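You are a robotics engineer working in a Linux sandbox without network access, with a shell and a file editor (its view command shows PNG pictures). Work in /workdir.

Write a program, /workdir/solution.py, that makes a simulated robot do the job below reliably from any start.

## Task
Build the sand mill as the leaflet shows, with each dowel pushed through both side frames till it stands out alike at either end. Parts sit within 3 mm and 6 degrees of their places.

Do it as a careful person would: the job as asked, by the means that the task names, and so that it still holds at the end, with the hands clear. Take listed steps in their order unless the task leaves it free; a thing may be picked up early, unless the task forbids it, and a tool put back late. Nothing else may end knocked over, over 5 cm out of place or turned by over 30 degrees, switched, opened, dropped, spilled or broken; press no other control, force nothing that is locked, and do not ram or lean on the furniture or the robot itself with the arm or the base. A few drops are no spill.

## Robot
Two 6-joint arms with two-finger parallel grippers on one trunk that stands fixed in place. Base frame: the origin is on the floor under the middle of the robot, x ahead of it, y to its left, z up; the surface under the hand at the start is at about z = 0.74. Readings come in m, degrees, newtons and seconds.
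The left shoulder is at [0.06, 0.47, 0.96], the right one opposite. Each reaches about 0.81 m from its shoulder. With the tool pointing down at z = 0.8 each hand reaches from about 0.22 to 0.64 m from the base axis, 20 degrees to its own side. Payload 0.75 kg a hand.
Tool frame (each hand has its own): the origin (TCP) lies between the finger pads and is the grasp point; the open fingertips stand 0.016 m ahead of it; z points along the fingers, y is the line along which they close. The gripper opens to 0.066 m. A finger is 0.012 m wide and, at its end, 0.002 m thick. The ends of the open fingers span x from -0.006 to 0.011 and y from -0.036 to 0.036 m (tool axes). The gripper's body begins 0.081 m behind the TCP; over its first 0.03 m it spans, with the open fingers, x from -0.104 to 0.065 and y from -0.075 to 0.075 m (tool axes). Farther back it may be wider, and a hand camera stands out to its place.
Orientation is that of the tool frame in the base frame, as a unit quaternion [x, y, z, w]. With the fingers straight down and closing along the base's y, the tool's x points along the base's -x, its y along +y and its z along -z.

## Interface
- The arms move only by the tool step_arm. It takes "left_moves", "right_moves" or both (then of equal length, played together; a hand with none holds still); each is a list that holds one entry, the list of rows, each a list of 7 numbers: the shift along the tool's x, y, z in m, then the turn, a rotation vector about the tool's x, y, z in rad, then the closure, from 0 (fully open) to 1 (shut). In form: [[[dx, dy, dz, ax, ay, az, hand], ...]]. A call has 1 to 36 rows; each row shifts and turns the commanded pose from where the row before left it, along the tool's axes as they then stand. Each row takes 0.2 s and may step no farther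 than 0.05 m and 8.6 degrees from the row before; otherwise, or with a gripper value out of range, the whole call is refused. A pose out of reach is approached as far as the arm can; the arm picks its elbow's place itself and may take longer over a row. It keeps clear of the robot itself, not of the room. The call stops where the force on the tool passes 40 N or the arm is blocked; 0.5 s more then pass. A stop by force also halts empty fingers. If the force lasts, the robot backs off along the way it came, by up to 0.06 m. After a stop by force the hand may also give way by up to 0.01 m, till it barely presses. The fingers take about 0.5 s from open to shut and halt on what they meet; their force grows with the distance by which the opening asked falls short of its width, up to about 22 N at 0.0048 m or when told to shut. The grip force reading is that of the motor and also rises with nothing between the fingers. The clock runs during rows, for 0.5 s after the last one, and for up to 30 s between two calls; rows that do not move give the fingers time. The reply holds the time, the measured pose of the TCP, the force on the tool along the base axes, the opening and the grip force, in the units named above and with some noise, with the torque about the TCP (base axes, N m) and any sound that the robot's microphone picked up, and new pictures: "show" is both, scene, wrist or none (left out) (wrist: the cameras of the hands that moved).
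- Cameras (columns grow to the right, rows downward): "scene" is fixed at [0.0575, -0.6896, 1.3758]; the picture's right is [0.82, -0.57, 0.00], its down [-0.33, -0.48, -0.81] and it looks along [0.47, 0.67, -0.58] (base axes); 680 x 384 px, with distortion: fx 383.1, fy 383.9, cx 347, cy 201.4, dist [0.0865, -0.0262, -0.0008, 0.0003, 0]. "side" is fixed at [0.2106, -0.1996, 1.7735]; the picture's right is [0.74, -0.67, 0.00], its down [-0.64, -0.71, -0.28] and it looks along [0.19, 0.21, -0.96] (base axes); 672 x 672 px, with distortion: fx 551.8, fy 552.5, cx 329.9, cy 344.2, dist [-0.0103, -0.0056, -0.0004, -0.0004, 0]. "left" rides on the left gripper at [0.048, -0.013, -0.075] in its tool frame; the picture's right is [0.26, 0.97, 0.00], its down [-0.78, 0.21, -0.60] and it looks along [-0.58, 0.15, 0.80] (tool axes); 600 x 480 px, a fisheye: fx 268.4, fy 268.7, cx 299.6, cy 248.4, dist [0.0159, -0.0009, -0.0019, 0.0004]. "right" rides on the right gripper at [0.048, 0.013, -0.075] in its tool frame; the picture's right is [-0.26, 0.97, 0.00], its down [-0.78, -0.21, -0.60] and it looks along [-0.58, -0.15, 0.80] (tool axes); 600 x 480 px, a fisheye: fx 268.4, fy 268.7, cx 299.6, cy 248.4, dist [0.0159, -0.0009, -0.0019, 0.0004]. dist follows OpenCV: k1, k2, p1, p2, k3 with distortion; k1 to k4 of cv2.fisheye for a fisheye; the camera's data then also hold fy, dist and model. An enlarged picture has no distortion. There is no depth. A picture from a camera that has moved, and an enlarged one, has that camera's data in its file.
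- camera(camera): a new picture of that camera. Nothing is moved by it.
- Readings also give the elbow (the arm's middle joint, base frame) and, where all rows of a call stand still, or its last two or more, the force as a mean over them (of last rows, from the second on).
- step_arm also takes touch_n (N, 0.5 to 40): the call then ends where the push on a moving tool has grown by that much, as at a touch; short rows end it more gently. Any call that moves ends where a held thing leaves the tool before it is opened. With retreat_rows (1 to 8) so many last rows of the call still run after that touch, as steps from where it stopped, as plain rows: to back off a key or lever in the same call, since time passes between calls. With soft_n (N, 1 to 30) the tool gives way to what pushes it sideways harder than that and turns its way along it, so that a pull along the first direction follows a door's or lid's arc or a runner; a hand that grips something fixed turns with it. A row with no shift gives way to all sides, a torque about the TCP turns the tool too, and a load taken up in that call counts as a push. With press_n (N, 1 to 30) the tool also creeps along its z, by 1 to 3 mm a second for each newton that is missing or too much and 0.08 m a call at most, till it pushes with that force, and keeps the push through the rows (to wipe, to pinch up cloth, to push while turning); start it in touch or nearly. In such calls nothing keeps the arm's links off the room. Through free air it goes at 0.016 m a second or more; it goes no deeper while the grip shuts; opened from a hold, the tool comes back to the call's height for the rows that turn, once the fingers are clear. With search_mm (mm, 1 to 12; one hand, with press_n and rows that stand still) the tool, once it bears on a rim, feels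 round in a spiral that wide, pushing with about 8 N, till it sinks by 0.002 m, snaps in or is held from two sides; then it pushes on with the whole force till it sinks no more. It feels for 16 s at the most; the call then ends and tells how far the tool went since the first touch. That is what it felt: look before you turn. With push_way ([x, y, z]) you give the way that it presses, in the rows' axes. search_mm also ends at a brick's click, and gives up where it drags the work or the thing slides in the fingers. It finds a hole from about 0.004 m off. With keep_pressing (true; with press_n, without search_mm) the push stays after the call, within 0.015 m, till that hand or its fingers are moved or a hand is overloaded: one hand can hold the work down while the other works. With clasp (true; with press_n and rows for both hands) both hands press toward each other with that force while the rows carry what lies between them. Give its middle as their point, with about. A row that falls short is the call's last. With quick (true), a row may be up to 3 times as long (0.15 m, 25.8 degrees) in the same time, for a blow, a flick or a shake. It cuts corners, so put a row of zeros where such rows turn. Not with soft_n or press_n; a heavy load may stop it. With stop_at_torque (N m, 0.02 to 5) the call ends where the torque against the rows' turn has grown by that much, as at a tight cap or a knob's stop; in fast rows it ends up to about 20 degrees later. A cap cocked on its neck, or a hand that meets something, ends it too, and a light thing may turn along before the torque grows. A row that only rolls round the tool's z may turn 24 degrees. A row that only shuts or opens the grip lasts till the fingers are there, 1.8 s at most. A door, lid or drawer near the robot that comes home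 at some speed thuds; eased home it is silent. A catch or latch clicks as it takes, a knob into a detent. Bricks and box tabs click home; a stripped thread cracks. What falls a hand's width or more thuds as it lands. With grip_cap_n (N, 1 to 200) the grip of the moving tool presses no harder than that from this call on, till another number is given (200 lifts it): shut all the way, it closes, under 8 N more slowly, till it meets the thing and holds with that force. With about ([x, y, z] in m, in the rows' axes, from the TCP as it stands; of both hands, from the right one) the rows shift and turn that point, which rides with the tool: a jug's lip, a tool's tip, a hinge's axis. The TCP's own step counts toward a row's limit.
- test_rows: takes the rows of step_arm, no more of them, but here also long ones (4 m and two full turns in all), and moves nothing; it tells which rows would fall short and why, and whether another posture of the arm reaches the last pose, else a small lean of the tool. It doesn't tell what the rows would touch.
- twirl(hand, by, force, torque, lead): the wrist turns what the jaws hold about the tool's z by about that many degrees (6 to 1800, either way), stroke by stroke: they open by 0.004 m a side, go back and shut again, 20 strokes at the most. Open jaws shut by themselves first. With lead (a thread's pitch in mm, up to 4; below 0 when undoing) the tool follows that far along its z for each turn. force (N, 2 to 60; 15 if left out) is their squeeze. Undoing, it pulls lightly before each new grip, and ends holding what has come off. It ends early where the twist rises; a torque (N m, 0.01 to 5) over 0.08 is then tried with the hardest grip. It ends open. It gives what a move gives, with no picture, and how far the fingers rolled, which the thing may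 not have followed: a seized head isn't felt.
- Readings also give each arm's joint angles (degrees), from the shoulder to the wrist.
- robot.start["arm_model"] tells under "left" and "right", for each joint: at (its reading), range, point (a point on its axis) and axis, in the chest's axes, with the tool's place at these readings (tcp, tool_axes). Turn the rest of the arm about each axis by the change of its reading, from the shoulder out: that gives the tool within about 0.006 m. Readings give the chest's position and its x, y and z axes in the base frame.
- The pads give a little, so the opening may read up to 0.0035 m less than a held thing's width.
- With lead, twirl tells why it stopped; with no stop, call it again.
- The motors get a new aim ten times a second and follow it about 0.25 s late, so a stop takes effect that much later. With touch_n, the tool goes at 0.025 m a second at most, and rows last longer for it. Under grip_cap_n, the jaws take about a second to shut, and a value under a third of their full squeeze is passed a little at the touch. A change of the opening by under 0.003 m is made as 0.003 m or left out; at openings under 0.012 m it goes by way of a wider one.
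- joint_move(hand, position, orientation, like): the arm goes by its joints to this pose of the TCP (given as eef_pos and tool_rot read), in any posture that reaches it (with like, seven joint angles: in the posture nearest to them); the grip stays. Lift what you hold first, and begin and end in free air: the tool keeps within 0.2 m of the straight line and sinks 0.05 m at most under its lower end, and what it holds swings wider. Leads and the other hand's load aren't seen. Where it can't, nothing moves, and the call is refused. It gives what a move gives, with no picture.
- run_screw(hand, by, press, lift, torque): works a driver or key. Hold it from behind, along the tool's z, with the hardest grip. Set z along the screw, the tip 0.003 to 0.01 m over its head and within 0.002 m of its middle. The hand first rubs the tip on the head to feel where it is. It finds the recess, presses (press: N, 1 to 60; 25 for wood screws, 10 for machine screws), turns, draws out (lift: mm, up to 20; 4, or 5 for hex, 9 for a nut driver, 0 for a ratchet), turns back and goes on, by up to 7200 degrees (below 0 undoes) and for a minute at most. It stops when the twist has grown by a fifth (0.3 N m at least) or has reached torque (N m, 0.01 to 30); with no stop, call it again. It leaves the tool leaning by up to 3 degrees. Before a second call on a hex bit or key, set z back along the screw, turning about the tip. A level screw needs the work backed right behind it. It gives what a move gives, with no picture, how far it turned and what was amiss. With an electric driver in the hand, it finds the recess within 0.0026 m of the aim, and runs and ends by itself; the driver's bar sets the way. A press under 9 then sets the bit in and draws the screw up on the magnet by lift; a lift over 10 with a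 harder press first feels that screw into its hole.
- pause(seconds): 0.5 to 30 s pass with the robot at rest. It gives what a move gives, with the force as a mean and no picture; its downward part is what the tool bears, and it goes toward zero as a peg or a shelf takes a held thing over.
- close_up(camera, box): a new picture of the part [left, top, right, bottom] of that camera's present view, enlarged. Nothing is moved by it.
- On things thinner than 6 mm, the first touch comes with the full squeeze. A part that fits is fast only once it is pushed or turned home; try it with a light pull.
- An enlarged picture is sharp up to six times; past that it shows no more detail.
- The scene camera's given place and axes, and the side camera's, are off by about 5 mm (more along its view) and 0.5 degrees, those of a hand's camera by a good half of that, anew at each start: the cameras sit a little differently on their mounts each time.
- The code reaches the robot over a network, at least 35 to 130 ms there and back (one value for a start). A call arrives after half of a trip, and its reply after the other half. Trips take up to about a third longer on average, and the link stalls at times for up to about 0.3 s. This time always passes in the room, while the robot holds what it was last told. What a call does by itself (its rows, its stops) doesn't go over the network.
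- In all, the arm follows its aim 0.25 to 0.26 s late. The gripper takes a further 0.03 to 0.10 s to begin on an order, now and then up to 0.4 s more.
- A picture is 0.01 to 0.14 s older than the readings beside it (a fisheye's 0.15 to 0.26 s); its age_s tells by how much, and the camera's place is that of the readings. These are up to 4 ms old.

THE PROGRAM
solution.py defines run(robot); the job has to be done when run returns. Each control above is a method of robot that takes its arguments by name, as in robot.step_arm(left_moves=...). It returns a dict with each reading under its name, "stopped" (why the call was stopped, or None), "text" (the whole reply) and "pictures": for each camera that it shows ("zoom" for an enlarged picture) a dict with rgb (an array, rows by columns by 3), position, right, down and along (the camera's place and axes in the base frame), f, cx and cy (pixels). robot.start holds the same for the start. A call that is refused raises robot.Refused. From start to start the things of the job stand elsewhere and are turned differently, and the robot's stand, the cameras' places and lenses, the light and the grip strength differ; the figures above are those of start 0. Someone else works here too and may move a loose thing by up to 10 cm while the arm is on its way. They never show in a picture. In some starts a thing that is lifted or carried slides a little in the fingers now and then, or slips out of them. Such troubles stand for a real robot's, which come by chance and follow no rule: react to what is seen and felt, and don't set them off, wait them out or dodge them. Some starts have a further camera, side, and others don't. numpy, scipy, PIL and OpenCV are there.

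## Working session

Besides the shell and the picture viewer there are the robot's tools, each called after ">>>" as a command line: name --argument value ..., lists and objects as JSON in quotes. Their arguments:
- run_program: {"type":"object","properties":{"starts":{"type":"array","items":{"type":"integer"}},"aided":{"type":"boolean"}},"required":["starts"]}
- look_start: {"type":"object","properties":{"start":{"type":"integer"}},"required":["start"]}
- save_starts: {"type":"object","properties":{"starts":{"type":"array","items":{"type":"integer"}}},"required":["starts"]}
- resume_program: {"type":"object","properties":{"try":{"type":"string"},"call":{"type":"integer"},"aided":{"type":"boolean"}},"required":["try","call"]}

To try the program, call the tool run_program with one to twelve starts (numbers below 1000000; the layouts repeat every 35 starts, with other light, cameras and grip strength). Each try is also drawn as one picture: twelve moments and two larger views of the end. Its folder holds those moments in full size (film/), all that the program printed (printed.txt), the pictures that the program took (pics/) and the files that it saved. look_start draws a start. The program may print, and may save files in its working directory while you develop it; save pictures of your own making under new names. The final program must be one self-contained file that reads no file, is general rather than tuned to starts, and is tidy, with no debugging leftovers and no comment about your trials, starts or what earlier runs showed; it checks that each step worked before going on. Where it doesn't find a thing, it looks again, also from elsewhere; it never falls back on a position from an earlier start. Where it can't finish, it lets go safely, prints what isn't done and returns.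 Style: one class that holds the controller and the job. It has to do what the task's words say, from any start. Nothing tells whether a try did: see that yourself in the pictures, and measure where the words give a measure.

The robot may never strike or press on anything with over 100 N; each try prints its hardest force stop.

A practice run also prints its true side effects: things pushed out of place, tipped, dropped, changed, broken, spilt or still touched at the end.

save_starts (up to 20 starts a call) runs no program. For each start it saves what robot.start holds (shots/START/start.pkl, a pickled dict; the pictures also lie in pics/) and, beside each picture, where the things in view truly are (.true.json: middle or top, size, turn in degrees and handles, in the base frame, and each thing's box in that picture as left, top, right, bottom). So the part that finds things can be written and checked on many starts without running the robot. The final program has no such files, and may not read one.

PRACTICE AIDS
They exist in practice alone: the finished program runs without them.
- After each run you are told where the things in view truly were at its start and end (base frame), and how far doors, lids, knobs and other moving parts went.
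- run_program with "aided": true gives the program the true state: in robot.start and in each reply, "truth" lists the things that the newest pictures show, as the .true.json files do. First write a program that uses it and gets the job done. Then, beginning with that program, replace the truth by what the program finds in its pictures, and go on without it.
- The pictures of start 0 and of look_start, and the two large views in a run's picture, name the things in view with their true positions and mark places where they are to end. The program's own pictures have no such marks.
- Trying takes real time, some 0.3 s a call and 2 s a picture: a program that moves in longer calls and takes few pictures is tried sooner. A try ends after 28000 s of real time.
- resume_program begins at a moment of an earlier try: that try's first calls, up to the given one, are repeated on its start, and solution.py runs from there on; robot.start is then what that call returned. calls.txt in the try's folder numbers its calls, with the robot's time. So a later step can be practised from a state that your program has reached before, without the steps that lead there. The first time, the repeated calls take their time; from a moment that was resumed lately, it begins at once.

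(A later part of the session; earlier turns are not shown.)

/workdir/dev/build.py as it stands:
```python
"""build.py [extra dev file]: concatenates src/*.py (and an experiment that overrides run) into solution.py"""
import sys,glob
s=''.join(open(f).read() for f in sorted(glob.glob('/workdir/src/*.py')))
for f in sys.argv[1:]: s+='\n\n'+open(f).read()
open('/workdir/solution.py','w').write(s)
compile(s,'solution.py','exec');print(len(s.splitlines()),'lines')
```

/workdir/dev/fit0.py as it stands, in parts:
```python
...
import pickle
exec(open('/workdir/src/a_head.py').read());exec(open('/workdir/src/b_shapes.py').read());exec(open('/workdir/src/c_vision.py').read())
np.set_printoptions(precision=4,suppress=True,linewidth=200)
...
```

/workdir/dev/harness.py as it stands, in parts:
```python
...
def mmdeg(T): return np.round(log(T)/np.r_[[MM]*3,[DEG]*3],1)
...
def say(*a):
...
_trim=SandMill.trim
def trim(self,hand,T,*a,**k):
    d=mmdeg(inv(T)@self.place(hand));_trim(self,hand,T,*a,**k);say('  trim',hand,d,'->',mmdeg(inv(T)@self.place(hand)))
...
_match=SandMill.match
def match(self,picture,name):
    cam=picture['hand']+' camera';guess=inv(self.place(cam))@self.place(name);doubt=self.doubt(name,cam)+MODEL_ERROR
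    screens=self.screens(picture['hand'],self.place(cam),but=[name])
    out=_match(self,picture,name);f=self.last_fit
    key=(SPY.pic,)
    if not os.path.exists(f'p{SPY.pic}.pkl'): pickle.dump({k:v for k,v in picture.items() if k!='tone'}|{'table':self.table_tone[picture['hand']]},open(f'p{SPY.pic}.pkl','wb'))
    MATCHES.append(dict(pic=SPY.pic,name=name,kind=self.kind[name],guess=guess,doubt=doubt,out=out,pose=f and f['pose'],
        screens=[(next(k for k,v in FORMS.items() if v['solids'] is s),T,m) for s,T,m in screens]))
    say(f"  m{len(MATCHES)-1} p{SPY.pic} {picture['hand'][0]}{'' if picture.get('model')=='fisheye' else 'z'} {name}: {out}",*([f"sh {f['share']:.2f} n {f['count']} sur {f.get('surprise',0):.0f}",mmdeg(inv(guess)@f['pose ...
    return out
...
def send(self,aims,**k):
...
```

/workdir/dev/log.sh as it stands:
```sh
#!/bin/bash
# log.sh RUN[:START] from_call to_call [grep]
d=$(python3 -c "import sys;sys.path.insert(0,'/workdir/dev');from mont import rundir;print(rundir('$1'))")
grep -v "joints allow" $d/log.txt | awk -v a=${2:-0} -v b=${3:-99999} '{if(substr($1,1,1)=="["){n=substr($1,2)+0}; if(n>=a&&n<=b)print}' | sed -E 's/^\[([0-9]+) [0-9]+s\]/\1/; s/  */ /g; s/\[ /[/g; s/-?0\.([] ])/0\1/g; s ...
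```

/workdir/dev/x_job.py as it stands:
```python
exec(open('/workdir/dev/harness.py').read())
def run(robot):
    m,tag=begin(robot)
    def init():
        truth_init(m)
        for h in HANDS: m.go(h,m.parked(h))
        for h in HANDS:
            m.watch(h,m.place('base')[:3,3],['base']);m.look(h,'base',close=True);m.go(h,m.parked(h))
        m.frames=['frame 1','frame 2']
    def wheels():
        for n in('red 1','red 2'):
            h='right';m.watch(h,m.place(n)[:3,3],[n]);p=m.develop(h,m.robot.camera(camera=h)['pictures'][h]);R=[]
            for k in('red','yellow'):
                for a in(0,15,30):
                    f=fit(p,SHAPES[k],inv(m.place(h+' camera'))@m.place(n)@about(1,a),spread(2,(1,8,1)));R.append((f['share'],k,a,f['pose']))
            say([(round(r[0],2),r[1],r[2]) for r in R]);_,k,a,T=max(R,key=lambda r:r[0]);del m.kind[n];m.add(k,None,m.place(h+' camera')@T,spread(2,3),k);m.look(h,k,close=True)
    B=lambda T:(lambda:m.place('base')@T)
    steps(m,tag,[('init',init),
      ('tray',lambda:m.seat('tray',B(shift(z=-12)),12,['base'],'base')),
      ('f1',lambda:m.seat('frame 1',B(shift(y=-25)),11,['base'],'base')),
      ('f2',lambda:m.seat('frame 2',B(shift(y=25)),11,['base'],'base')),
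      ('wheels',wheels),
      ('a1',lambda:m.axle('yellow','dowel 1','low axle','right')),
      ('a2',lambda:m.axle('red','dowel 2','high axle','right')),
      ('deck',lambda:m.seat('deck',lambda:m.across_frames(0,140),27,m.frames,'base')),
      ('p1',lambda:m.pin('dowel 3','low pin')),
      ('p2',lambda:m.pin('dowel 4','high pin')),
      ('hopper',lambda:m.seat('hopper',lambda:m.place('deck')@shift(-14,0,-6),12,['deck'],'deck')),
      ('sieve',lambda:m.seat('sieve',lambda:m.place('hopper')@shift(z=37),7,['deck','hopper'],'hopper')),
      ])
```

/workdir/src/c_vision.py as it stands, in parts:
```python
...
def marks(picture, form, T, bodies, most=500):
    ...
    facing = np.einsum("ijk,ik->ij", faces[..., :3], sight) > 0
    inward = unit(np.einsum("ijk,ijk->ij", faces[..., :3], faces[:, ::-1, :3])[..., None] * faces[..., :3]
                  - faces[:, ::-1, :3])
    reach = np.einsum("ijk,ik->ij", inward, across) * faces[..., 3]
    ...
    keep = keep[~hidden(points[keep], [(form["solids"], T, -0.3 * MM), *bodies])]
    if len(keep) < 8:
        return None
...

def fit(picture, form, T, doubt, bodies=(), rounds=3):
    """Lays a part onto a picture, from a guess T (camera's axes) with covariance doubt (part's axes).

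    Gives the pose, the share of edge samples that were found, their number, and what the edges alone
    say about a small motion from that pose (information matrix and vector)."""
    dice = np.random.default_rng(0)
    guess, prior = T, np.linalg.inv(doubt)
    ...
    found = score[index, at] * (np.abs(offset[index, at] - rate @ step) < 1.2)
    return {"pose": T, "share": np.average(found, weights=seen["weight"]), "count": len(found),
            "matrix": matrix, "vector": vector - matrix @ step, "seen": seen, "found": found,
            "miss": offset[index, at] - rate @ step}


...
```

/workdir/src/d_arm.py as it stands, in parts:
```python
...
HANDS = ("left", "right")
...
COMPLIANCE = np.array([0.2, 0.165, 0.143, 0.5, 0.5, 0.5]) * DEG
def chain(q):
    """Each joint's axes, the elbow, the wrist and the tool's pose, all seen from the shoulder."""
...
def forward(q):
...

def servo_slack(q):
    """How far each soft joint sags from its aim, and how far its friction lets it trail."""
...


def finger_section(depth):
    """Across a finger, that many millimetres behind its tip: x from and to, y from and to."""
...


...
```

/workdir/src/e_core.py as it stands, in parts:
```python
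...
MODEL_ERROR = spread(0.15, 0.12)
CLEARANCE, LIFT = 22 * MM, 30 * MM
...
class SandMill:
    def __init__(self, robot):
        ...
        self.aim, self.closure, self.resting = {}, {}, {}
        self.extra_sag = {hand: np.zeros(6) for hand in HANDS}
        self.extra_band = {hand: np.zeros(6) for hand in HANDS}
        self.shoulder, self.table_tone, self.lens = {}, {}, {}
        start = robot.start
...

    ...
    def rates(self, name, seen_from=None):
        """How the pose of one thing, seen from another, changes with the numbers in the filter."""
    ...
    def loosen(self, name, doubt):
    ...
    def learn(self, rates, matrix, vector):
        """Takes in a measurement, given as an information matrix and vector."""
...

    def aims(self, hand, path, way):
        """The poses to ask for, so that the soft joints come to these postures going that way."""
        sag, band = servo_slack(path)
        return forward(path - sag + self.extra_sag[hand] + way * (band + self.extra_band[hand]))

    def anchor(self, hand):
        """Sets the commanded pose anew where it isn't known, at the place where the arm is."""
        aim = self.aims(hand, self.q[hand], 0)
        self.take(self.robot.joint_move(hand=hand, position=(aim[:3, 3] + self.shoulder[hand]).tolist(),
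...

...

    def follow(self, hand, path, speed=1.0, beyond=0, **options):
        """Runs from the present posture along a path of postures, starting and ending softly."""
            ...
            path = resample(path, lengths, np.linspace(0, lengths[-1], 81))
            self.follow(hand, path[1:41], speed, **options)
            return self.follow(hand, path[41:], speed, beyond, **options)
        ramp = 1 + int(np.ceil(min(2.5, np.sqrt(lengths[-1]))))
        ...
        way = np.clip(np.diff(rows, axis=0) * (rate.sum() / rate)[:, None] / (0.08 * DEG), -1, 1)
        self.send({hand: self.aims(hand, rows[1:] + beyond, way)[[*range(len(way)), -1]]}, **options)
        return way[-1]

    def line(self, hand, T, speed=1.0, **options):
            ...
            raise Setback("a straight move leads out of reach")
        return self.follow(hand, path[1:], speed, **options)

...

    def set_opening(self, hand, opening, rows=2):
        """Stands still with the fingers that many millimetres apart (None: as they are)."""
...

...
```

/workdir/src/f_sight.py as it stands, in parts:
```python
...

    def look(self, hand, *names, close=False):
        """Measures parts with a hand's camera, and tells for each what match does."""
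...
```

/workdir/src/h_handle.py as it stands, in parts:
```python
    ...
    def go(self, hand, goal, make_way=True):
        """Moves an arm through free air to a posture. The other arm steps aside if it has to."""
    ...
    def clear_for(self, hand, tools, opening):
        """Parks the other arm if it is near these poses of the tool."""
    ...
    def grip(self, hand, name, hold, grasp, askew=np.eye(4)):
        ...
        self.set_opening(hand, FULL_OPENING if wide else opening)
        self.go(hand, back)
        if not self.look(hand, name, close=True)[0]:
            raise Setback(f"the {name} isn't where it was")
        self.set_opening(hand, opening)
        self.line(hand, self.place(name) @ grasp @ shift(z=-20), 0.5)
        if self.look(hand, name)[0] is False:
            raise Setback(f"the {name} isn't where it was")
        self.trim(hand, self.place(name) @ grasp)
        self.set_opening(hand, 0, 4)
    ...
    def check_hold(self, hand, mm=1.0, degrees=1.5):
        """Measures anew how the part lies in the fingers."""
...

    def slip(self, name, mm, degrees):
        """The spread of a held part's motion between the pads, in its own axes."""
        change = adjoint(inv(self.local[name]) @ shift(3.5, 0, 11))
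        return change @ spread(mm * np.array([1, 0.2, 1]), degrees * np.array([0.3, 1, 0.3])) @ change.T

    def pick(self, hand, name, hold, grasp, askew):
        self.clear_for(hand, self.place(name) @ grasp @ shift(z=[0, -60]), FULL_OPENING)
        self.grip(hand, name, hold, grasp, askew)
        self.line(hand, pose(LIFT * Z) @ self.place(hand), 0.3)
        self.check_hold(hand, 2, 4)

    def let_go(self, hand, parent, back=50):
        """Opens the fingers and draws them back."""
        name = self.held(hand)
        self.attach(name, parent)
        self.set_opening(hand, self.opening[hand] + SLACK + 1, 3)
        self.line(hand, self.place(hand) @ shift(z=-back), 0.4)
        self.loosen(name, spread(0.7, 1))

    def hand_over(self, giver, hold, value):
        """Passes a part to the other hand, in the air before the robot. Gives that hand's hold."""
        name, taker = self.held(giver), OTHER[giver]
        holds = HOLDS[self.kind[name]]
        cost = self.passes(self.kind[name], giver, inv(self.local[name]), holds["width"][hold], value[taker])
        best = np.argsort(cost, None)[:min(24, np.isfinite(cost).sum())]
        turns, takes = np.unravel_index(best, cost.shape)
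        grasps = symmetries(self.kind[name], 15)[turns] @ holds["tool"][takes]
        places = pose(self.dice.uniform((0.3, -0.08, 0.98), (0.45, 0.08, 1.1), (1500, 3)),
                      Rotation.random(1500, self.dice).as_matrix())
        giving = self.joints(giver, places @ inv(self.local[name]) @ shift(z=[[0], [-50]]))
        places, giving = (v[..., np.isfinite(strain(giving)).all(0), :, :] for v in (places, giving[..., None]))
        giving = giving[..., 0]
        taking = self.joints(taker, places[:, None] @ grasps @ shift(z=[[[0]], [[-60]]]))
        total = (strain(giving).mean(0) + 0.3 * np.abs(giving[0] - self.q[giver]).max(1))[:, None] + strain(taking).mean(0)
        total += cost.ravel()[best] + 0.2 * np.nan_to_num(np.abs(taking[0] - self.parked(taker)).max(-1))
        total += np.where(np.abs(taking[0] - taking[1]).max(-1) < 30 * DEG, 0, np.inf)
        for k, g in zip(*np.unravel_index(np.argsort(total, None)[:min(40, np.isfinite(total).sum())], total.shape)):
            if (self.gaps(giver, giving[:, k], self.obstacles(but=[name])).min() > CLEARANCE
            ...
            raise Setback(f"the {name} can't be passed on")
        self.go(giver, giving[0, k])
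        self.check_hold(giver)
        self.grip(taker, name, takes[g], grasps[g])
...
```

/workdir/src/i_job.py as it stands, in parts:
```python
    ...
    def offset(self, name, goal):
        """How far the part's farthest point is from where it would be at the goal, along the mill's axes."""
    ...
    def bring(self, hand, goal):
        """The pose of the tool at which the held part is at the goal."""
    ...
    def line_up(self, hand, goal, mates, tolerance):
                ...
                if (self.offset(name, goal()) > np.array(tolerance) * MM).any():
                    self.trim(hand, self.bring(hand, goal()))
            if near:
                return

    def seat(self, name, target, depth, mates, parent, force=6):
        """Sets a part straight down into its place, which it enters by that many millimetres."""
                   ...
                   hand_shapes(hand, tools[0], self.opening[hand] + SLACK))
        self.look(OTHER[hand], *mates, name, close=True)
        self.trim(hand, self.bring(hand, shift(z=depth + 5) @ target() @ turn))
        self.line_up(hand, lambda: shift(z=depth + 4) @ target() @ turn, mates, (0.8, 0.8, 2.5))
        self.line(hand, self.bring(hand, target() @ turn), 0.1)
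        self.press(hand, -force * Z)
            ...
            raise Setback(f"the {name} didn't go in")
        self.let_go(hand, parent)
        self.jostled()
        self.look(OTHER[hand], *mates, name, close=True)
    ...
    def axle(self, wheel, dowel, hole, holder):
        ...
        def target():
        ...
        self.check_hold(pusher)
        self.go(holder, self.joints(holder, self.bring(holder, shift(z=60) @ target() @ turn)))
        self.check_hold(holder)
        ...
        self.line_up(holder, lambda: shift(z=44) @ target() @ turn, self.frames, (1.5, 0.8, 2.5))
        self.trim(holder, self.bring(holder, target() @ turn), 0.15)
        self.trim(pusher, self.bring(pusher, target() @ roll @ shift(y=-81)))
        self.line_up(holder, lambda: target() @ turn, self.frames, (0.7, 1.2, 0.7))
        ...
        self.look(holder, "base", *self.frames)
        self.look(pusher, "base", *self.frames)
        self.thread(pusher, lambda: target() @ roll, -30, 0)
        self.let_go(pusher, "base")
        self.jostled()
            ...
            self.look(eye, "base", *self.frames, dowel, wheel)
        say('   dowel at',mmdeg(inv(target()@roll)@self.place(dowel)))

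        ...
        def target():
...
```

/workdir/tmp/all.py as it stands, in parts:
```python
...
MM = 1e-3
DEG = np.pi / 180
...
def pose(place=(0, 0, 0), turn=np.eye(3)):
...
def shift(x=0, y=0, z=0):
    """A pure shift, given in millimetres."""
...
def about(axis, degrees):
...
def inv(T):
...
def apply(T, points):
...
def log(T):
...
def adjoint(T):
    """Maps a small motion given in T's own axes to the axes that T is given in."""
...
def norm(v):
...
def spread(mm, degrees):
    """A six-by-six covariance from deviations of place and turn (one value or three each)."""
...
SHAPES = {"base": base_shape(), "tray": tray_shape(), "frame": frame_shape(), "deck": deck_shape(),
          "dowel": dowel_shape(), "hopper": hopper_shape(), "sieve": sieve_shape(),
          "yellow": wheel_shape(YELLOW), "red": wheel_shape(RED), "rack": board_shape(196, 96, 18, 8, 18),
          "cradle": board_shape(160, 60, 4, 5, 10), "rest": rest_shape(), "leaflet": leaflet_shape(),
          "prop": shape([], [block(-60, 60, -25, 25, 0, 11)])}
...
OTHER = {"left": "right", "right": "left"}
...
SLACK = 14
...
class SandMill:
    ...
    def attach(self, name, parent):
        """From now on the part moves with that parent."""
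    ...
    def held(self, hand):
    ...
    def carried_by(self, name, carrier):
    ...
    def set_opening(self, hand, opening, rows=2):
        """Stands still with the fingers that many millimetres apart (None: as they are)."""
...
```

```bash
cd /workdir
python3 - <<'EOF'
s=open('src/e_core.py').read()
s=s.replace('''        self.extra_sag = {hand: np.zeros(6) for hand in HANDS}
        self.extra_band = {hand: np.zeros(6) for hand in HANDS}
''','')
s=s.replace("forward(path - sag + self.extra_sag[hand] + way * (band + self.extra_band[hand]))","forward(path - sag + way * band)")
a=s.index('    def trim(');b=s.index('    def set_opening')
s=s[:a]+'''    def trim(self, hand, T, mm=1.2, speed=0.3):
        """A short move through free air, repeated while the tool comes to rest farther off than that."""
        for _ in range(4):
            self.line(hand, T, speed)
            if norm((self.place(hand) - T)[:3, 3]) < mm * MM:
                break

'''+s[b:]
s=s.replace("        self.send({hand: self.aims(hand, rows[1:] + beyond, way)[[*range(len(way)), -1]]}, **options)\n        return way[-1]\n","        self.send({hand: self.aims(hand, rows[1:], way)[[*range(len(way)), -1]]}, **options)\n")
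s=s.replace("def follow(self, hand, path, speed=1.0, beyond=0, **options)","def follow(self, hand, path, speed=1.0, **options)").replace("speed, beyond, **options)","speed, **options)")
s=s.replace("        return self.follow(hand, path[1:], speed, **options)","        self.follow(hand, path[1:], speed, **options)")
a=s.index('    def aims(');b=s.index('    def anchor')
s=s[:a]+s[b:]
s=s.replace('self.aims(hand, ','aims_for(')
open('src/e_core.py','w').write(s)
s=open('src/d_arm.py').read()
a=s.index('def servo_slack');b=s.index('def finger_section')
s=s[:a]+'''def aims_for(q, way):
    """The poses to ask for, so that the soft joints, which sag and stick, come to these postures going that way."""
    turns, elbow, wrist, T = chain(q)
    weights = ((elbow / 2, 7.8, 2), ((elbow + wrist) / 2, 6.9, 4), (0.55 * wrist + 0.45 * T[..., :3, 3], 7.8, 6))
    torque = np.zeros(q.shape)
    for joint, (axis, pivot) in enumerate(((1, 0), (1, elbow), (2, wrist), (1, wrist)), 1):
        for place, weight, joints in weights:
            if joint < joints:
                torque[..., joint] -= weight * np.cross(turns[joint][..., axis], place - pivot)[..., 2]
    friction = (np.abs(torque) * [0, 0.115, 0.1, 0, 0, 0] + [0.13, 0.03, 0.03, 0.12, 0.16, 0.08]) * DEG
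    return forward(q - torque * COMPLIANCE + way * friction)


'''+s[b:]
open('src/d_arm.py','w').write(s)

s=open('src/f_sight.py').read()
a=s.index('    def match(');b=s.index('    def look(')
s=s[:a]+'''    def slip(self, name, mm, degrees):
        """The spread of a held part's motion between the pads, in its own axes."""
        change = adjoint(inv(self.local[name]) @ shift(3.5, 0, 11))
        return change @ spread(mm * np.array([1, 0.2, 1]), degrees * np.array([0.3, 1, 0.3])) @ change.T

    def jolt(self, name):
        """The spread of a part's pose after a slip or a knock."""
        if self.parent[name] in HANDS:
            return self.slip(name, 7, 10)
        if self.parent[name] is not None:
            return spread(2, 2)
        change = adjoint(pose(turn=self.place(name)[:3, :3].T))
        return change @ spread((6, 6, 0.3), (0.2, 0.2, 5)) @ change.T

    def match(self, picture, name):
        """Measures a part in a picture just taken. True if it is there, False if not, None if out of sight."""
        camera, form = picture["hand"] + " camera", SHAPES[self.kind[name]]
        guess, doubt = inv(self.place(camera)) @ self.place(name), self.doubt(name, camera) + MODEL_ERROR
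        screens = self.screens(picture["hand"], self.place(camera), but=[name])
        found = self.last_fit = fit(picture, form, guess, doubt, screens)
        if found is None:
            return None
        if found["share"] < 0.6 or found["surprise"] > 25:
            wider = [fit(picture, form, guess, doubt + self.jolt(name), screens, seed) for seed in range(3)]
            wider = max(filter(None, wider), key=lambda f: f["share"] - f["surprise"] / 100, default=None)
            needed = max(0.55, found["share"] + (0.12 if found["surprise"] < 25 else -0.03))
            if wider and wider["share"] > needed and wider["surprise"] < 20:
                found = self.last_fit = dict(wider, wide=True)
                self.loosen(name, self.jolt(name))
        if found["share"] < 0.4 or found["surprise"] > 25:
            return False
        blur = np.linalg.inv(np.eye(6) + found["matrix"] @ MODEL_ERROR)
        vector = found["vector"] + found["matrix"] @ log(inv(guess) @ found["pose"])
        self.learn(self.rates(name, camera), blur @ found["matrix"], blur @ vector)
        return True

'''+s[b:]
open('src/f_sight.py','w').write(s)

s=open('src/c_vision.py').read()
s=s.replace("def fit(picture, form, T, doubt, bodies=(), rounds=3):","def fit(picture, form, T, doubt, bodies=(), seed=0, rounds=3):")
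s=s.replace('''    Gives the pose, the share of edge samples that were found, their number, and what the edges alone
    say about a small motion from that pose (information matrix and vector)."""
    dice = np.random.default_rng(0)''','''    Gives the pose, its squared distance from the guess in deviations, the share of edge samples that were
    found, and what the edges alone say about a small motion from that pose (information matrix and vector)."""
    dice = np.random.default_rng(seed)''')
s=s.replace("    if len(keep) < 8:","    if len(keep) < 16:")
s=s.replace('''    return {"pose": T, "share": np.average(found, weights=seen["weight"]), "count": len(found),
            "matrix": matrix, "vector": vector - matrix @ step, "seen": seen, "found": found,
            "miss": offset[index, at] - rate @ step}''','''    drift = log(inv(guess) @ T)
    return {"pose": T, "surprise": drift @ prior @ drift, "share": np.average(found, weights=seen["weight"]),
            "count": len(found), "matrix": matrix, "vector": vector - matrix @ step}''')
open('src/c_vision.py','w').write(s)

s=open('src/h_handle.py').read()
a=s.index('    def slip(');b=s.index('    def pick(')
s=s[:a]+s[b:]
s=s.replace('''        self.line(hand, pose(LIFT * Z) @ self.place(hand), 0.3)
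        self.check_hold(hand, 2, 4)
''','''        height = self.place(name)[2, 3] + LIFT
        for _ in range(2):
            if self.place(name)[2, 3] < height - 7 * MM:
                self.line(hand, pose((height - self.place(name)[2, 3]) * Z) @ self.place(hand), 0.2)
                self.check_hold(hand, 2, 3)
''')
s=s.replace("self.trim(hand, self.place(name) @ grasp)","self.trim(hand, self.place(name) @ grasp, 1.5)")
open('src/h_handle.py','w').write(s)
s=open('src/i_job.py').read()
s=s.replace("self.trim(hand, self.bring(hand, goal()))","self.line(hand, self.bring(hand, goal()), 0.3)")
s=s.replace("self.trim(holder, self.bring(holder, target() @ turn), 0.15)","self.line(holder, self.bring(holder, target() @ turn), 0.15)")
s=s.replace("self.trim(","self.line(").replace("@ turn))\n","@ turn), 0.3)\n").replace("shift(y=-81)))","shift(y=-81)), 0.3)")
s=s.replace("self.joints(holder, self.bring(holder, shift(z=60) @ target() @ turn), 0.3)","self.joints(holder, self.bring(holder, shift(z=60) @ target() @ turn))")
s=s.replace("            if near:\n","            say('   lined up',self.offset(name, goal())/MM)\n            if near:\n")
open('src/i_job.py','w').write(s)
s=open('dev/harness.py').read()
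s=s.replace('''f"sh {f['share']:.2f} n''','''f"{'WIDE' if f.get('wide') else ''} sh {f['share']:.2f} n''')
open('dev/harness.py','w').write(s)
EOF
grep -n "0.3)" src/i_job.py | cut -c1-150; python3 dev/build.py dev/x_job.py
```

```text
50:                    self.line(hand, self.bring(hand, goal()), 0.3)
67:        self.line(hand, self.bring(hand, shift(z=depth + 5) @ target() @ turn), 0.3)
115:        self.line(holder, self.bring(holder, shift(z=44) @ target() @ turn), 0.3)
118:        self.line(pusher, self.bring(pusher, target() @ roll @ shift(y=-81)), 0.3)
129:        self.loosen(dowel, spread((0.3, 3, 0.3), 0.5))
150:        self.line(hand, self.bring(hand, target() @ roll @ shift(y=-81)), 0.3)
155:        self.loosen(dowel, spread((0.3, 3, 0.3), 0.5))
1517 lines
```

>>> resume_program --try "016_start3" --call 95 --aided true

```text
start 3: the program ran to its end; ended at 253 s after 64 calls; force stops 0; side effects: sand mill dowel is still touched; picture: runs/021_start3/film.png
truly, at the start (base frame, m): mill base middle [0.363, -0.075, 0.749], turned -1.0 degrees; catch tray middle [0.322, 0.147, 0.753], turned 10.0 degrees; side frame middle [0.616, 0.26, 0.836], turned -89.0 degrees; side frame middle [0.562, 0.259, 0.836], turned -89.0 degrees; paddle wheel middle [0.442, 0.037, 0.768], turned -67.0 degrees; paddle wheel middle [0.568, -0.096, 0.768], turned 69.0 degrees; dowel middle [0.269, -0.219, 0.755], turned -75.0 degrees; dowel middle [0.28, -0.261, 0.755], turned -75.0 degrees; dowel middle [0.292, -0.304, 0.755], turned -75.0 degrees; dowel middle [0.303, -0.346, 0.755], turned -75.0 degrees; top deck middle [0.524, -0.309, 0.755], turned -69.0 degrees; sand hopper middle [0.364, 0.425, 0.762], turned -180.0 degrees; sand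 sieve middle [0.441, 0.375, 0.75], turned -111.0 degrees; dowel rest middle [0.286, -0.282, 0.748], turned -75.0 degrees; wheel cradle middle [0.405, -0.27, 0.745], turned -90.0 degrees; frame rack middle [0.589, 0.26, 0.749], turned -89.0 degrees
truly, at the end (base frame, m): mill base middle [0.363, -0.077, 0.749], turned -1.0 degrees; catch tray middle [0.363, -0.077, 0.759], turned -1.0 degrees; side frame middle [0.363, -0.102, 0.836], turned -1.0 degrees; side frame middle [0.364, -0.057, 0.836], turned -1.0 degrees; paddle wheel middle [0.442, 0.037, 0.768], turned -67.0 degrees; paddle wheel middle [0.568, -0.096, 0.768], turned 69.0 degrees; dowel middle [0.272, -0.527, 1.138], turned -102.0 degrees; dowel middle [0.28, -0.262, 0.755], turned -75.0 degrees; dowel middle [0.292, -0.304, 0.755], turned -75.0 degrees; dowel middle [0.303, -0.347, 0.755], turned -75.0 degrees; top deck middle [0.524, -0.309, 0.755], turned -69.0 degrees; sand hopper middle [0.364, 0.425, 0.762], turned -180.0 degrees; sand sieve middle [0.441, 0.375, 0.75], turned -111.0 degrees
saved f2 call 129 t 204.2
saved wheels call 140 t 217.9
FAILED Setback("the dowel 1 isn't where it was")
```

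```bash
cd /workdir; dev/log.sh 21 103 | grep -v "^ " 
```

```text
104 trim left [0.7 0.1 -17. -0.2 0.2 -0.1] -> [0.3 0.8 1.1 -0.2 -0.1 0 ]
105 -> left tcp [559.51 273.97 859.98] open 5.3 F [0.8, -1.0, 0.5] grip 26.4
106 check_hold left 2 3
107 m2 p3 l frame 2 0.85 n109 s2 [0.4 1.2 2.7 0.1 0.4 -0.2]
109 check_hold left
110 m3 p4 l frame 2 0.84 n109 s11 [-3.1 0.5 -1.5 0.2 3.5 -0.1]
110 watch right ['frame 2', 'base']
113 m4 p5 r base 0.68 n78 s1 [-0.3 -0.3 0.2 0 0 -0.1]
113 m5 p5 r frame 2 0.75 n205 s23 [1.4 0 -3.3 0.3 0.2 0 ]
114 m6 p6 rz frame 2 0.67 n230 s5 [-0.4 0.4 -0.2 0.1 0.1 -0.2]
115 line_up left ['base']
116 m7 p7 r base 0.81 n60 s1 [-0.1 -0.1 0.2 0 -0.1 0.1]
116 m8 p7 r frame 2 0.76 n181 s2 [0.1 -0.2 -0.6 0 0.2 -0.2]
117 m9 p8 l base 0.67 n44 s2 [0.6 0.1 0.1 0 -0.1 0 ]
117 m10 p8 l frame 2 0.88 n112 s3 [-0.4 0 0.4 -0.1 -0.1 0.2]
120 lined up [0.72 0.36 1.23]
121 press left
123 -> left tcp [344.33 -54.11 861.97] open 5.3 F [0.1, 2.2, -0.2] grip 26.3
124 m11 p9 l base 0.60 n44 s2 [0.3 -1.1 0.1 0 0 -0.2]
124 m12 p9 l frame 2 0.84 n111 s4 [-0.4 1.5 1.3 0.8 0.2 0.2]
125 m13 p10 r base 0.87 n56 s2 [-0.1 -0.2 0.2 0 -0.1 0.3]
125 m14 p10 r frame 2 0.87 n143 s8 [0.1 -0.2 -1.3 0.3 0.2 -0.1]
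125 let_go left base
128 m15 p11 r base 0.85 n56 s1 [-0.1 -0.1 0.2 0 0 0.2]
128 m16 p11 r frame 2 0.83 n162 s17 [-0.3 -0.4 -2.4 2.6 -0.3 -0.7]
129 m17 p12 rz frame 2 0.78 n166 s2 [0.2 0.5 -0.1 0 -0.1 -0.1]
129 SAVED f2
129 watch right ['red 1']
133 [(np.float64(0.08), 'red', 0), (np.float64(0.09), 'red', 15), (np.float64(0.07), 'red', 30), (np.float64(0.71), 'yellow', 0), (np.float64(0.7), 'yellow', 15), (np.flo
134 m18 p14 r yellow 0.70 n100 s0 [0 0 -0.1 -0.3 -0.1 0.2]
135 m19 p15 rz yellow 0.67 n133 s7 [-0.7 0.3 0 0.4 0.3 -0.1]
135 watch right ['red 2']
138 [(np.float64(0.7), 'red', 0), (np.float64(0.69), 'red', 15), (np.float64(0.69), 'red', 30), (np.float64(0.14), 'yellow', 0), (np.float64(0.08), 'yellow', 15), (np.flo
139 m20 p17 r red 0.71 n113 s0 [0.4 0.1 -0.3 0 -0.1 -0.1]
140 m21 p18 rz red 0.79 n125 s16 [-0.9 -0.3 1.2 0.6 -0.5 0 ]
140 SAVED wheels
140 axle yellow dowel 1 low axle right
140 fetch dowel 1
140 pick right dowel 1 6
140 grip right dowel 1 6
144 m22 p19 r dowel 1 0.79 n110 s2 [1.4 0.1 -1. 0.1 0.1 0.4]
145 m23 p20 rz dowel 1 0.86 n111 s5 [-0.4 0.3 0.4 0 0 0.1]
148 m24 p21 r dowel 1 0.83 n109 s0 [0 0.2 -0.1 0.1 0 0 ]
149 trim right [-0.3 0.7 -21.8 -0.2 -0.1 -0.2] -> [-0.3 0.5 -1.2 -0.1 -0.1 0 ]
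150 -> right tcp [284.33 -214.65 766.92] open 8.6 F [0.2, -0.2, -0.9] grip 26.0
151 check_hold right 2 3
152 m25 p22 r dowel 1 0.87 n68 s0 [0.3 0.2 0.4 -0.2 0 0.2]
152 hand_over right 6
154 check_hold right
155 m26 p23 r dowel 1 0.89 n68 s0 [0 0 0 0.2 0 -0.1]
155 grip left dowel 1 0
159 m27 p24 l dowel 1: None
159 Traceback (most recent call last):
<run_path>.Setback: the dowel 1 isn't where it was
```

```bash
cd /workdir; python3 dev/show.py 21 3w,4w,16w,17w,20,21,22w,26w,27w 3 520; dev/log.sh 21 155 159 | head; sed -n 58,66p runs/021_start3/calls.txt
```

```text
155 m26 p23 r dowel 1 0.89 n68 s0 [0 0 0 0.2 0 -0.1]
155 grip left dowel 1 0
159 m27 p24 l dowel 1: None
159 Traceback (most recent call last):
 File "<string>", line 71, in steps
 File "solution.py", line 1510, in <lambda>
 ('a1',lambda:m.axle('yellow','dowel 1','low axle','right')),
 ~~~~~~^^^^^^^^^^^^^^^^^^^^^^^^^^^^^^^^^^^^^^^
 File "<string>", line 25, in g
 File "solution.py", line 1424, in axle
58 100.0 s camera
59 101.7 s step_arm
60 103.1 s step_arm
61 104.9 s step_arm
62 105.0 s camera
63 106.2 s step_arm
64 111.4 s step_arm
65 116.8 s step_arm
66 122.2 s step_arm
```

View /workdir/tmp/a.png

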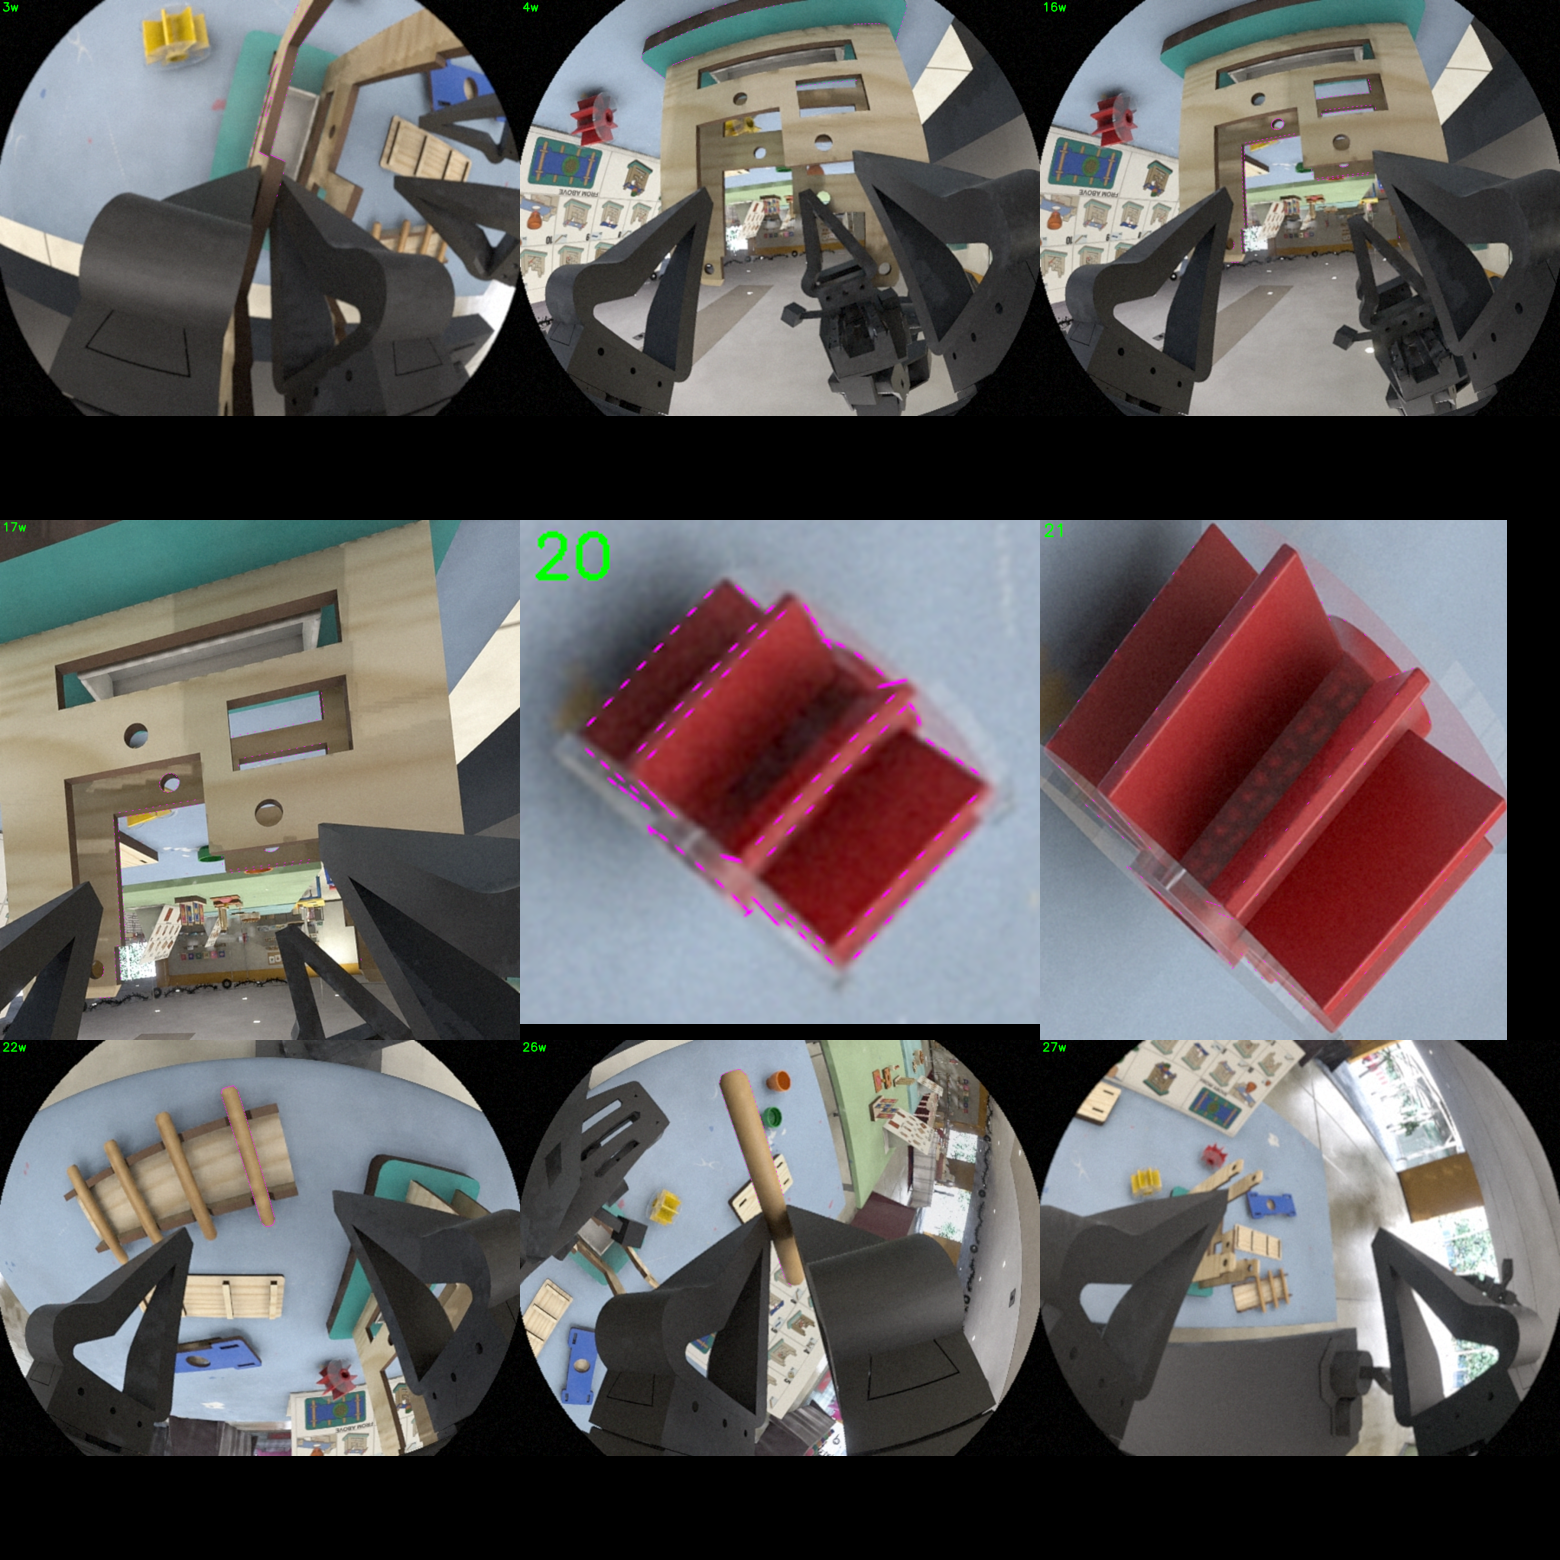

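```bash
cd /workdir
python3 - <<'EOF'
s=open('src/h_handle.py').read()
a=s.index('    def let_go(');b=s.index('    def hand_over(')
s=s[:a]+'''    def let_go(self, hand, parent, back=50, steady=None):
        """Opens the fingers and draws them back. Loose between them, a part is first steadied at that pose."""
        name, width = self.held(hand), self.opening[hand] + 1
        tool = None if steady is None else self.bring(hand, steady)
        self.attach(name, parent)
        if steady is not None:
            self.set_opening(hand, width + 3.5)
            self.trim(hand, pose(2 * MM * Z) @ tool, 1.0, 0.1)
            self.local[name] = inv(self.place(parent)) @ steady
        self.set_opening(hand, width + SLACK, 3)
        self.line(hand, self.place(hand) @ shift(z=-back), 0.4)
        self.loosen(name, spread(0.7, 1))

'''+s[b:]
s=s.replace('''        self.go(giver, giving[0, k])
''','''        self.clear_for(giver, self.tool(giver, giving[:, k]), None)
        self.go(giver, giving[0, k])
''')
s=s.replace("        self.go(hand, back)\n","        self.go(hand, back, self.parent[name] not in HANDS)\n")
open('src/h_handle.py','w').write(s)
s=open('src/i_job.py').read()
s=s.replace("        self.let_go(hand, parent)\n","        self.let_go(hand, parent, steady=target() @ turn if name in self.frames else None)\n")
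s=s.replace("        self.look(OTHER[hand], *mates, name, close=True)\n\n","        self.look(OTHER[hand], *mates, name, close=True)\n        status(self)\n\n")
s=s.replace("        say('   dowel at',mmdeg(inv(target()@roll)@self.place(dowel)))","        status(self)")
s=s.replace("        self.look(pusher, \"base\", *self.frames)\n","        self.look(pusher, \"base\", *self.frames)\n        status(self)\n")
open('src/i_job.py','w').write(s)
s=open('dev/harness.py').read()
s+='''
def status(m):
    B=inv(m.place('base'));out=[]
    for n,k in m.kind.items():
        if m.carried_by(m.parent[n],'base'):
            T=B@m.place(n);out.append(f"{n} {np.round(T[:3,3]/MM,1)}"+(f" lean {-np.degrees(T[1,2]):.1f}" if k=='frame' else ''))
    say('STATUS',*out[1:])
    t=m.robot.camera(camera='scene').get('truth') or [];b=[x for x in t if x['name']=='mill base']
    if b:
        Bt=inv(pose(b[0]['centre'])@about(2,b[0]['yaw'])@shift(z=9))
        say('TRUTH',*[f"{x['name'][-5:]} {np.round(apply(Bt,x['centre'])/MM)}"+(f" t{x['tilt']}" if 'frame' in x['name'] else '') for x in t if x is not b[0] and 'tray' not in x['name'] and np.abs(apply(Bt,x['centre'])[:2]).max()<.08])
'''
open('dev/harness.py','w').write(s)
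s=open('dev/x_job.py').read()
s=s.replace("'frame 1',B(shift(y=-25))","'frame 2',B(shift(y=25))",1).replace("('f2',lambda:m.seat('frame 2',B(shift(y=25))","('f2',lambda:m.seat('frame 1',B(shift(y=-25))")
s=s.replace("say([(round(r[0],2),r[1],r[2]) for r in R]);","")
open('dev/x_job.py','w').write(s)
EOF
echo /workdir/runs/016_start3/state_tray.pkl > tmp/resume.txt; python3 dev/build.py dev/x_job.py
```

```text
1525 lines
```

>>> resume_program --try "016_start3" --call 49 --aided true

```text
start 3: the program ran to its end; ended at 127 s after 29 calls; force stops 0; side effects: sand mill frame is still touched; picture: runs/022_start3/film.png
truly, at the start (base frame, m): mill base middle [0.363, -0.075, 0.749], turned -1.0 degrees; catch tray middle [0.322, 0.147, 0.753], turned 10.0 degrees; side frame middle [0.616, 0.26, 0.836], turned -89.0 degrees; side frame middle [0.562, 0.259, 0.836], turned -89.0 degrees; paddle wheel middle [0.442, 0.037, 0.768], turned -67.0 degrees; paddle wheel middle [0.568, -0.096, 0.768], turned 69.0 degrees; dowel middle [0.269, -0.219, 0.755], turned -75.0 degrees; dowel middle [0.28, -0.261, 0.755], turned -75.0 degrees; dowel middle [0.292, -0.304, 0.755], turned -75.0 degrees; dowel middle [0.303, -0.346, 0.755], turned -75.0 degrees; top deck middle [0.524, -0.309, 0.755], turned -69.0 degrees; sand hopper middle [0.364, 0.425, 0.762], turned -180.0 degrees; sand sieve middle [0.441, 0.375, 0.75], turned -111.0 degrees; dowel rest middle [0.286, -0.282, 0.748], turned -75.0 degrees; wheel cradle middle [0.405, -0.27, 0.745], turned -90.0 degrees; frame rack middle [0.589, 0.26, 0.749], turned -89.0 degrees
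truly, at the end (base frame, m): mill base middle [0.363, -0.076, 0.749], turned -1.0 degrees; catch tray middle [0.363, -0.077, 0.761], turned -1.0 degrees; side frame middle [0.615, 0.26, 0.836], turned -89.0 degrees; side frame middle [0.365, -0.056, 0.85], turned -1.0 degrees; paddle wheel middle [0.442, 0.037, 0.768], turned -67.0 degrees; paddle wheel middle [0.568, -0.096, 0.768], turned 69.0 degrees; dowel middle [0.269, -0.219, 0.755], turned -75.0 degrees; dowel middle [0.28, -0.261, 0.755], turned -75.0 degrees; dowel middle [0.292, -0.304, 0.755], turned -75.0 degrees; dowel middle [0.303, -0.346, 0.755], turned -75.0 degrees; top deck middle [0.524, -0.309, 0.755], turned -69.0 degrees; sand hopper middle [0.364, 0.425, 0.762], turned -180.0 degrees; sand sieve middle [0.441, 0.375, 0.75], turned -111.0 degrees; wheel cradle middle [0.405, -0.27, 0.745], turned -90.0 degrees; dowel rest middle [0.286, -0.282, 0.748], turned -75.0 degrees; deck rest middle [0.524, -0.309, 0.746], turned -69.0 degrees
FAILED Setback("the frame 2 didn't go in")
```

```bash
cd /workdir; dev/log.sh 22 | grep -v "^ " ; python3 dev/show.py 22 3,4w,5,9,10,12 3 520
```

```text
49 seat frame 2 11 ['base'] base
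49 fetch frame 2
49 pick left frame 2 0
49 grip left frame 2 0
53 m0 p1 l frame 2 0.77 n254 s3 [-4.7 0.2 -1.4 0 0.2 0.7]
56 m1 p2 l frame 2 0.80 n260 s1 [-0.3 0 0 0.1 -0.1 0 ]
57 trim left [0.7 0 -18.8 -0.2 0 0.1] -> [0.4 0.3 1.4 -0.4 -0.1 0.1]
58 -> left tcp [561.13 274.49 859.06] open 5.3 F [-2.0, 0.7, -0.4] grip 26.0
59 check_hold left 2 3
60 m2 p3 l frame 2 0.88 n111 s3 [-0.7 1.1 3.5 0.8 0.7 -0.4]
63 check_hold left
64 m3 p4 l frame 2 0.86 n111 s1 [0.5 -0.7 -0.2 -0.4 -0.4 0.1]
64 watch right ['frame 2', 'base']
66 m4 p5 r base 0.71 n174 s1 [-0.4 -1.1 -0.1 -0.1 0.1 -0.1]
66 m5 p5 r frame 2 0.82 n270 s18 [2. 2.4 -1.2 1.5 -0.3 0.2]
67 line_up left ['base']
68 m6 p6 r base 0.72 n190 s1 [-0.1 -0.2 0 0 0 0 ]
68 m7 p6 r frame 2 0.72 n288 s3 [0.1 -0.2 -0.5 0.2 -0.1 -0.1]
69 m8 p7 l base 0.73 n96 s7 [1.1 -0.4 -0.5 0.1 -0.3 0 ]
69 m9 p7 l frame 2 0.87 n114 s3 [-0.3 -0.1 0.3 -0.2 0 0.1]
73 lined up [0.87 1.65 0.37]
74 press left
76 -> left tcp [348.27 -56.17 871.74] open 5.6 F [-1.8, 6.5, -1.0] grip 26.3
77 m10 p8 l base 0.69 n103 s2 [0.2 -0.5 -0.3 0.1 0.1 -0.1]
77 m11 p8 l frame 2 0.89 n122 s13 [-2.1 2.6 1.2 1.5 1.2 0.4]
78 m12 p9 r base 0.73 n137 s2 [-0.2 0.4 0 0 0 0.1]
78 m13 p9 r frame 2 0.84 n254 s7 [0.6 0.3 -0.8 0.3 -0.1 -0.2]
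78 Traceback (most recent call last):
<run_path>.Setback: the frame 2 didn't go in
```

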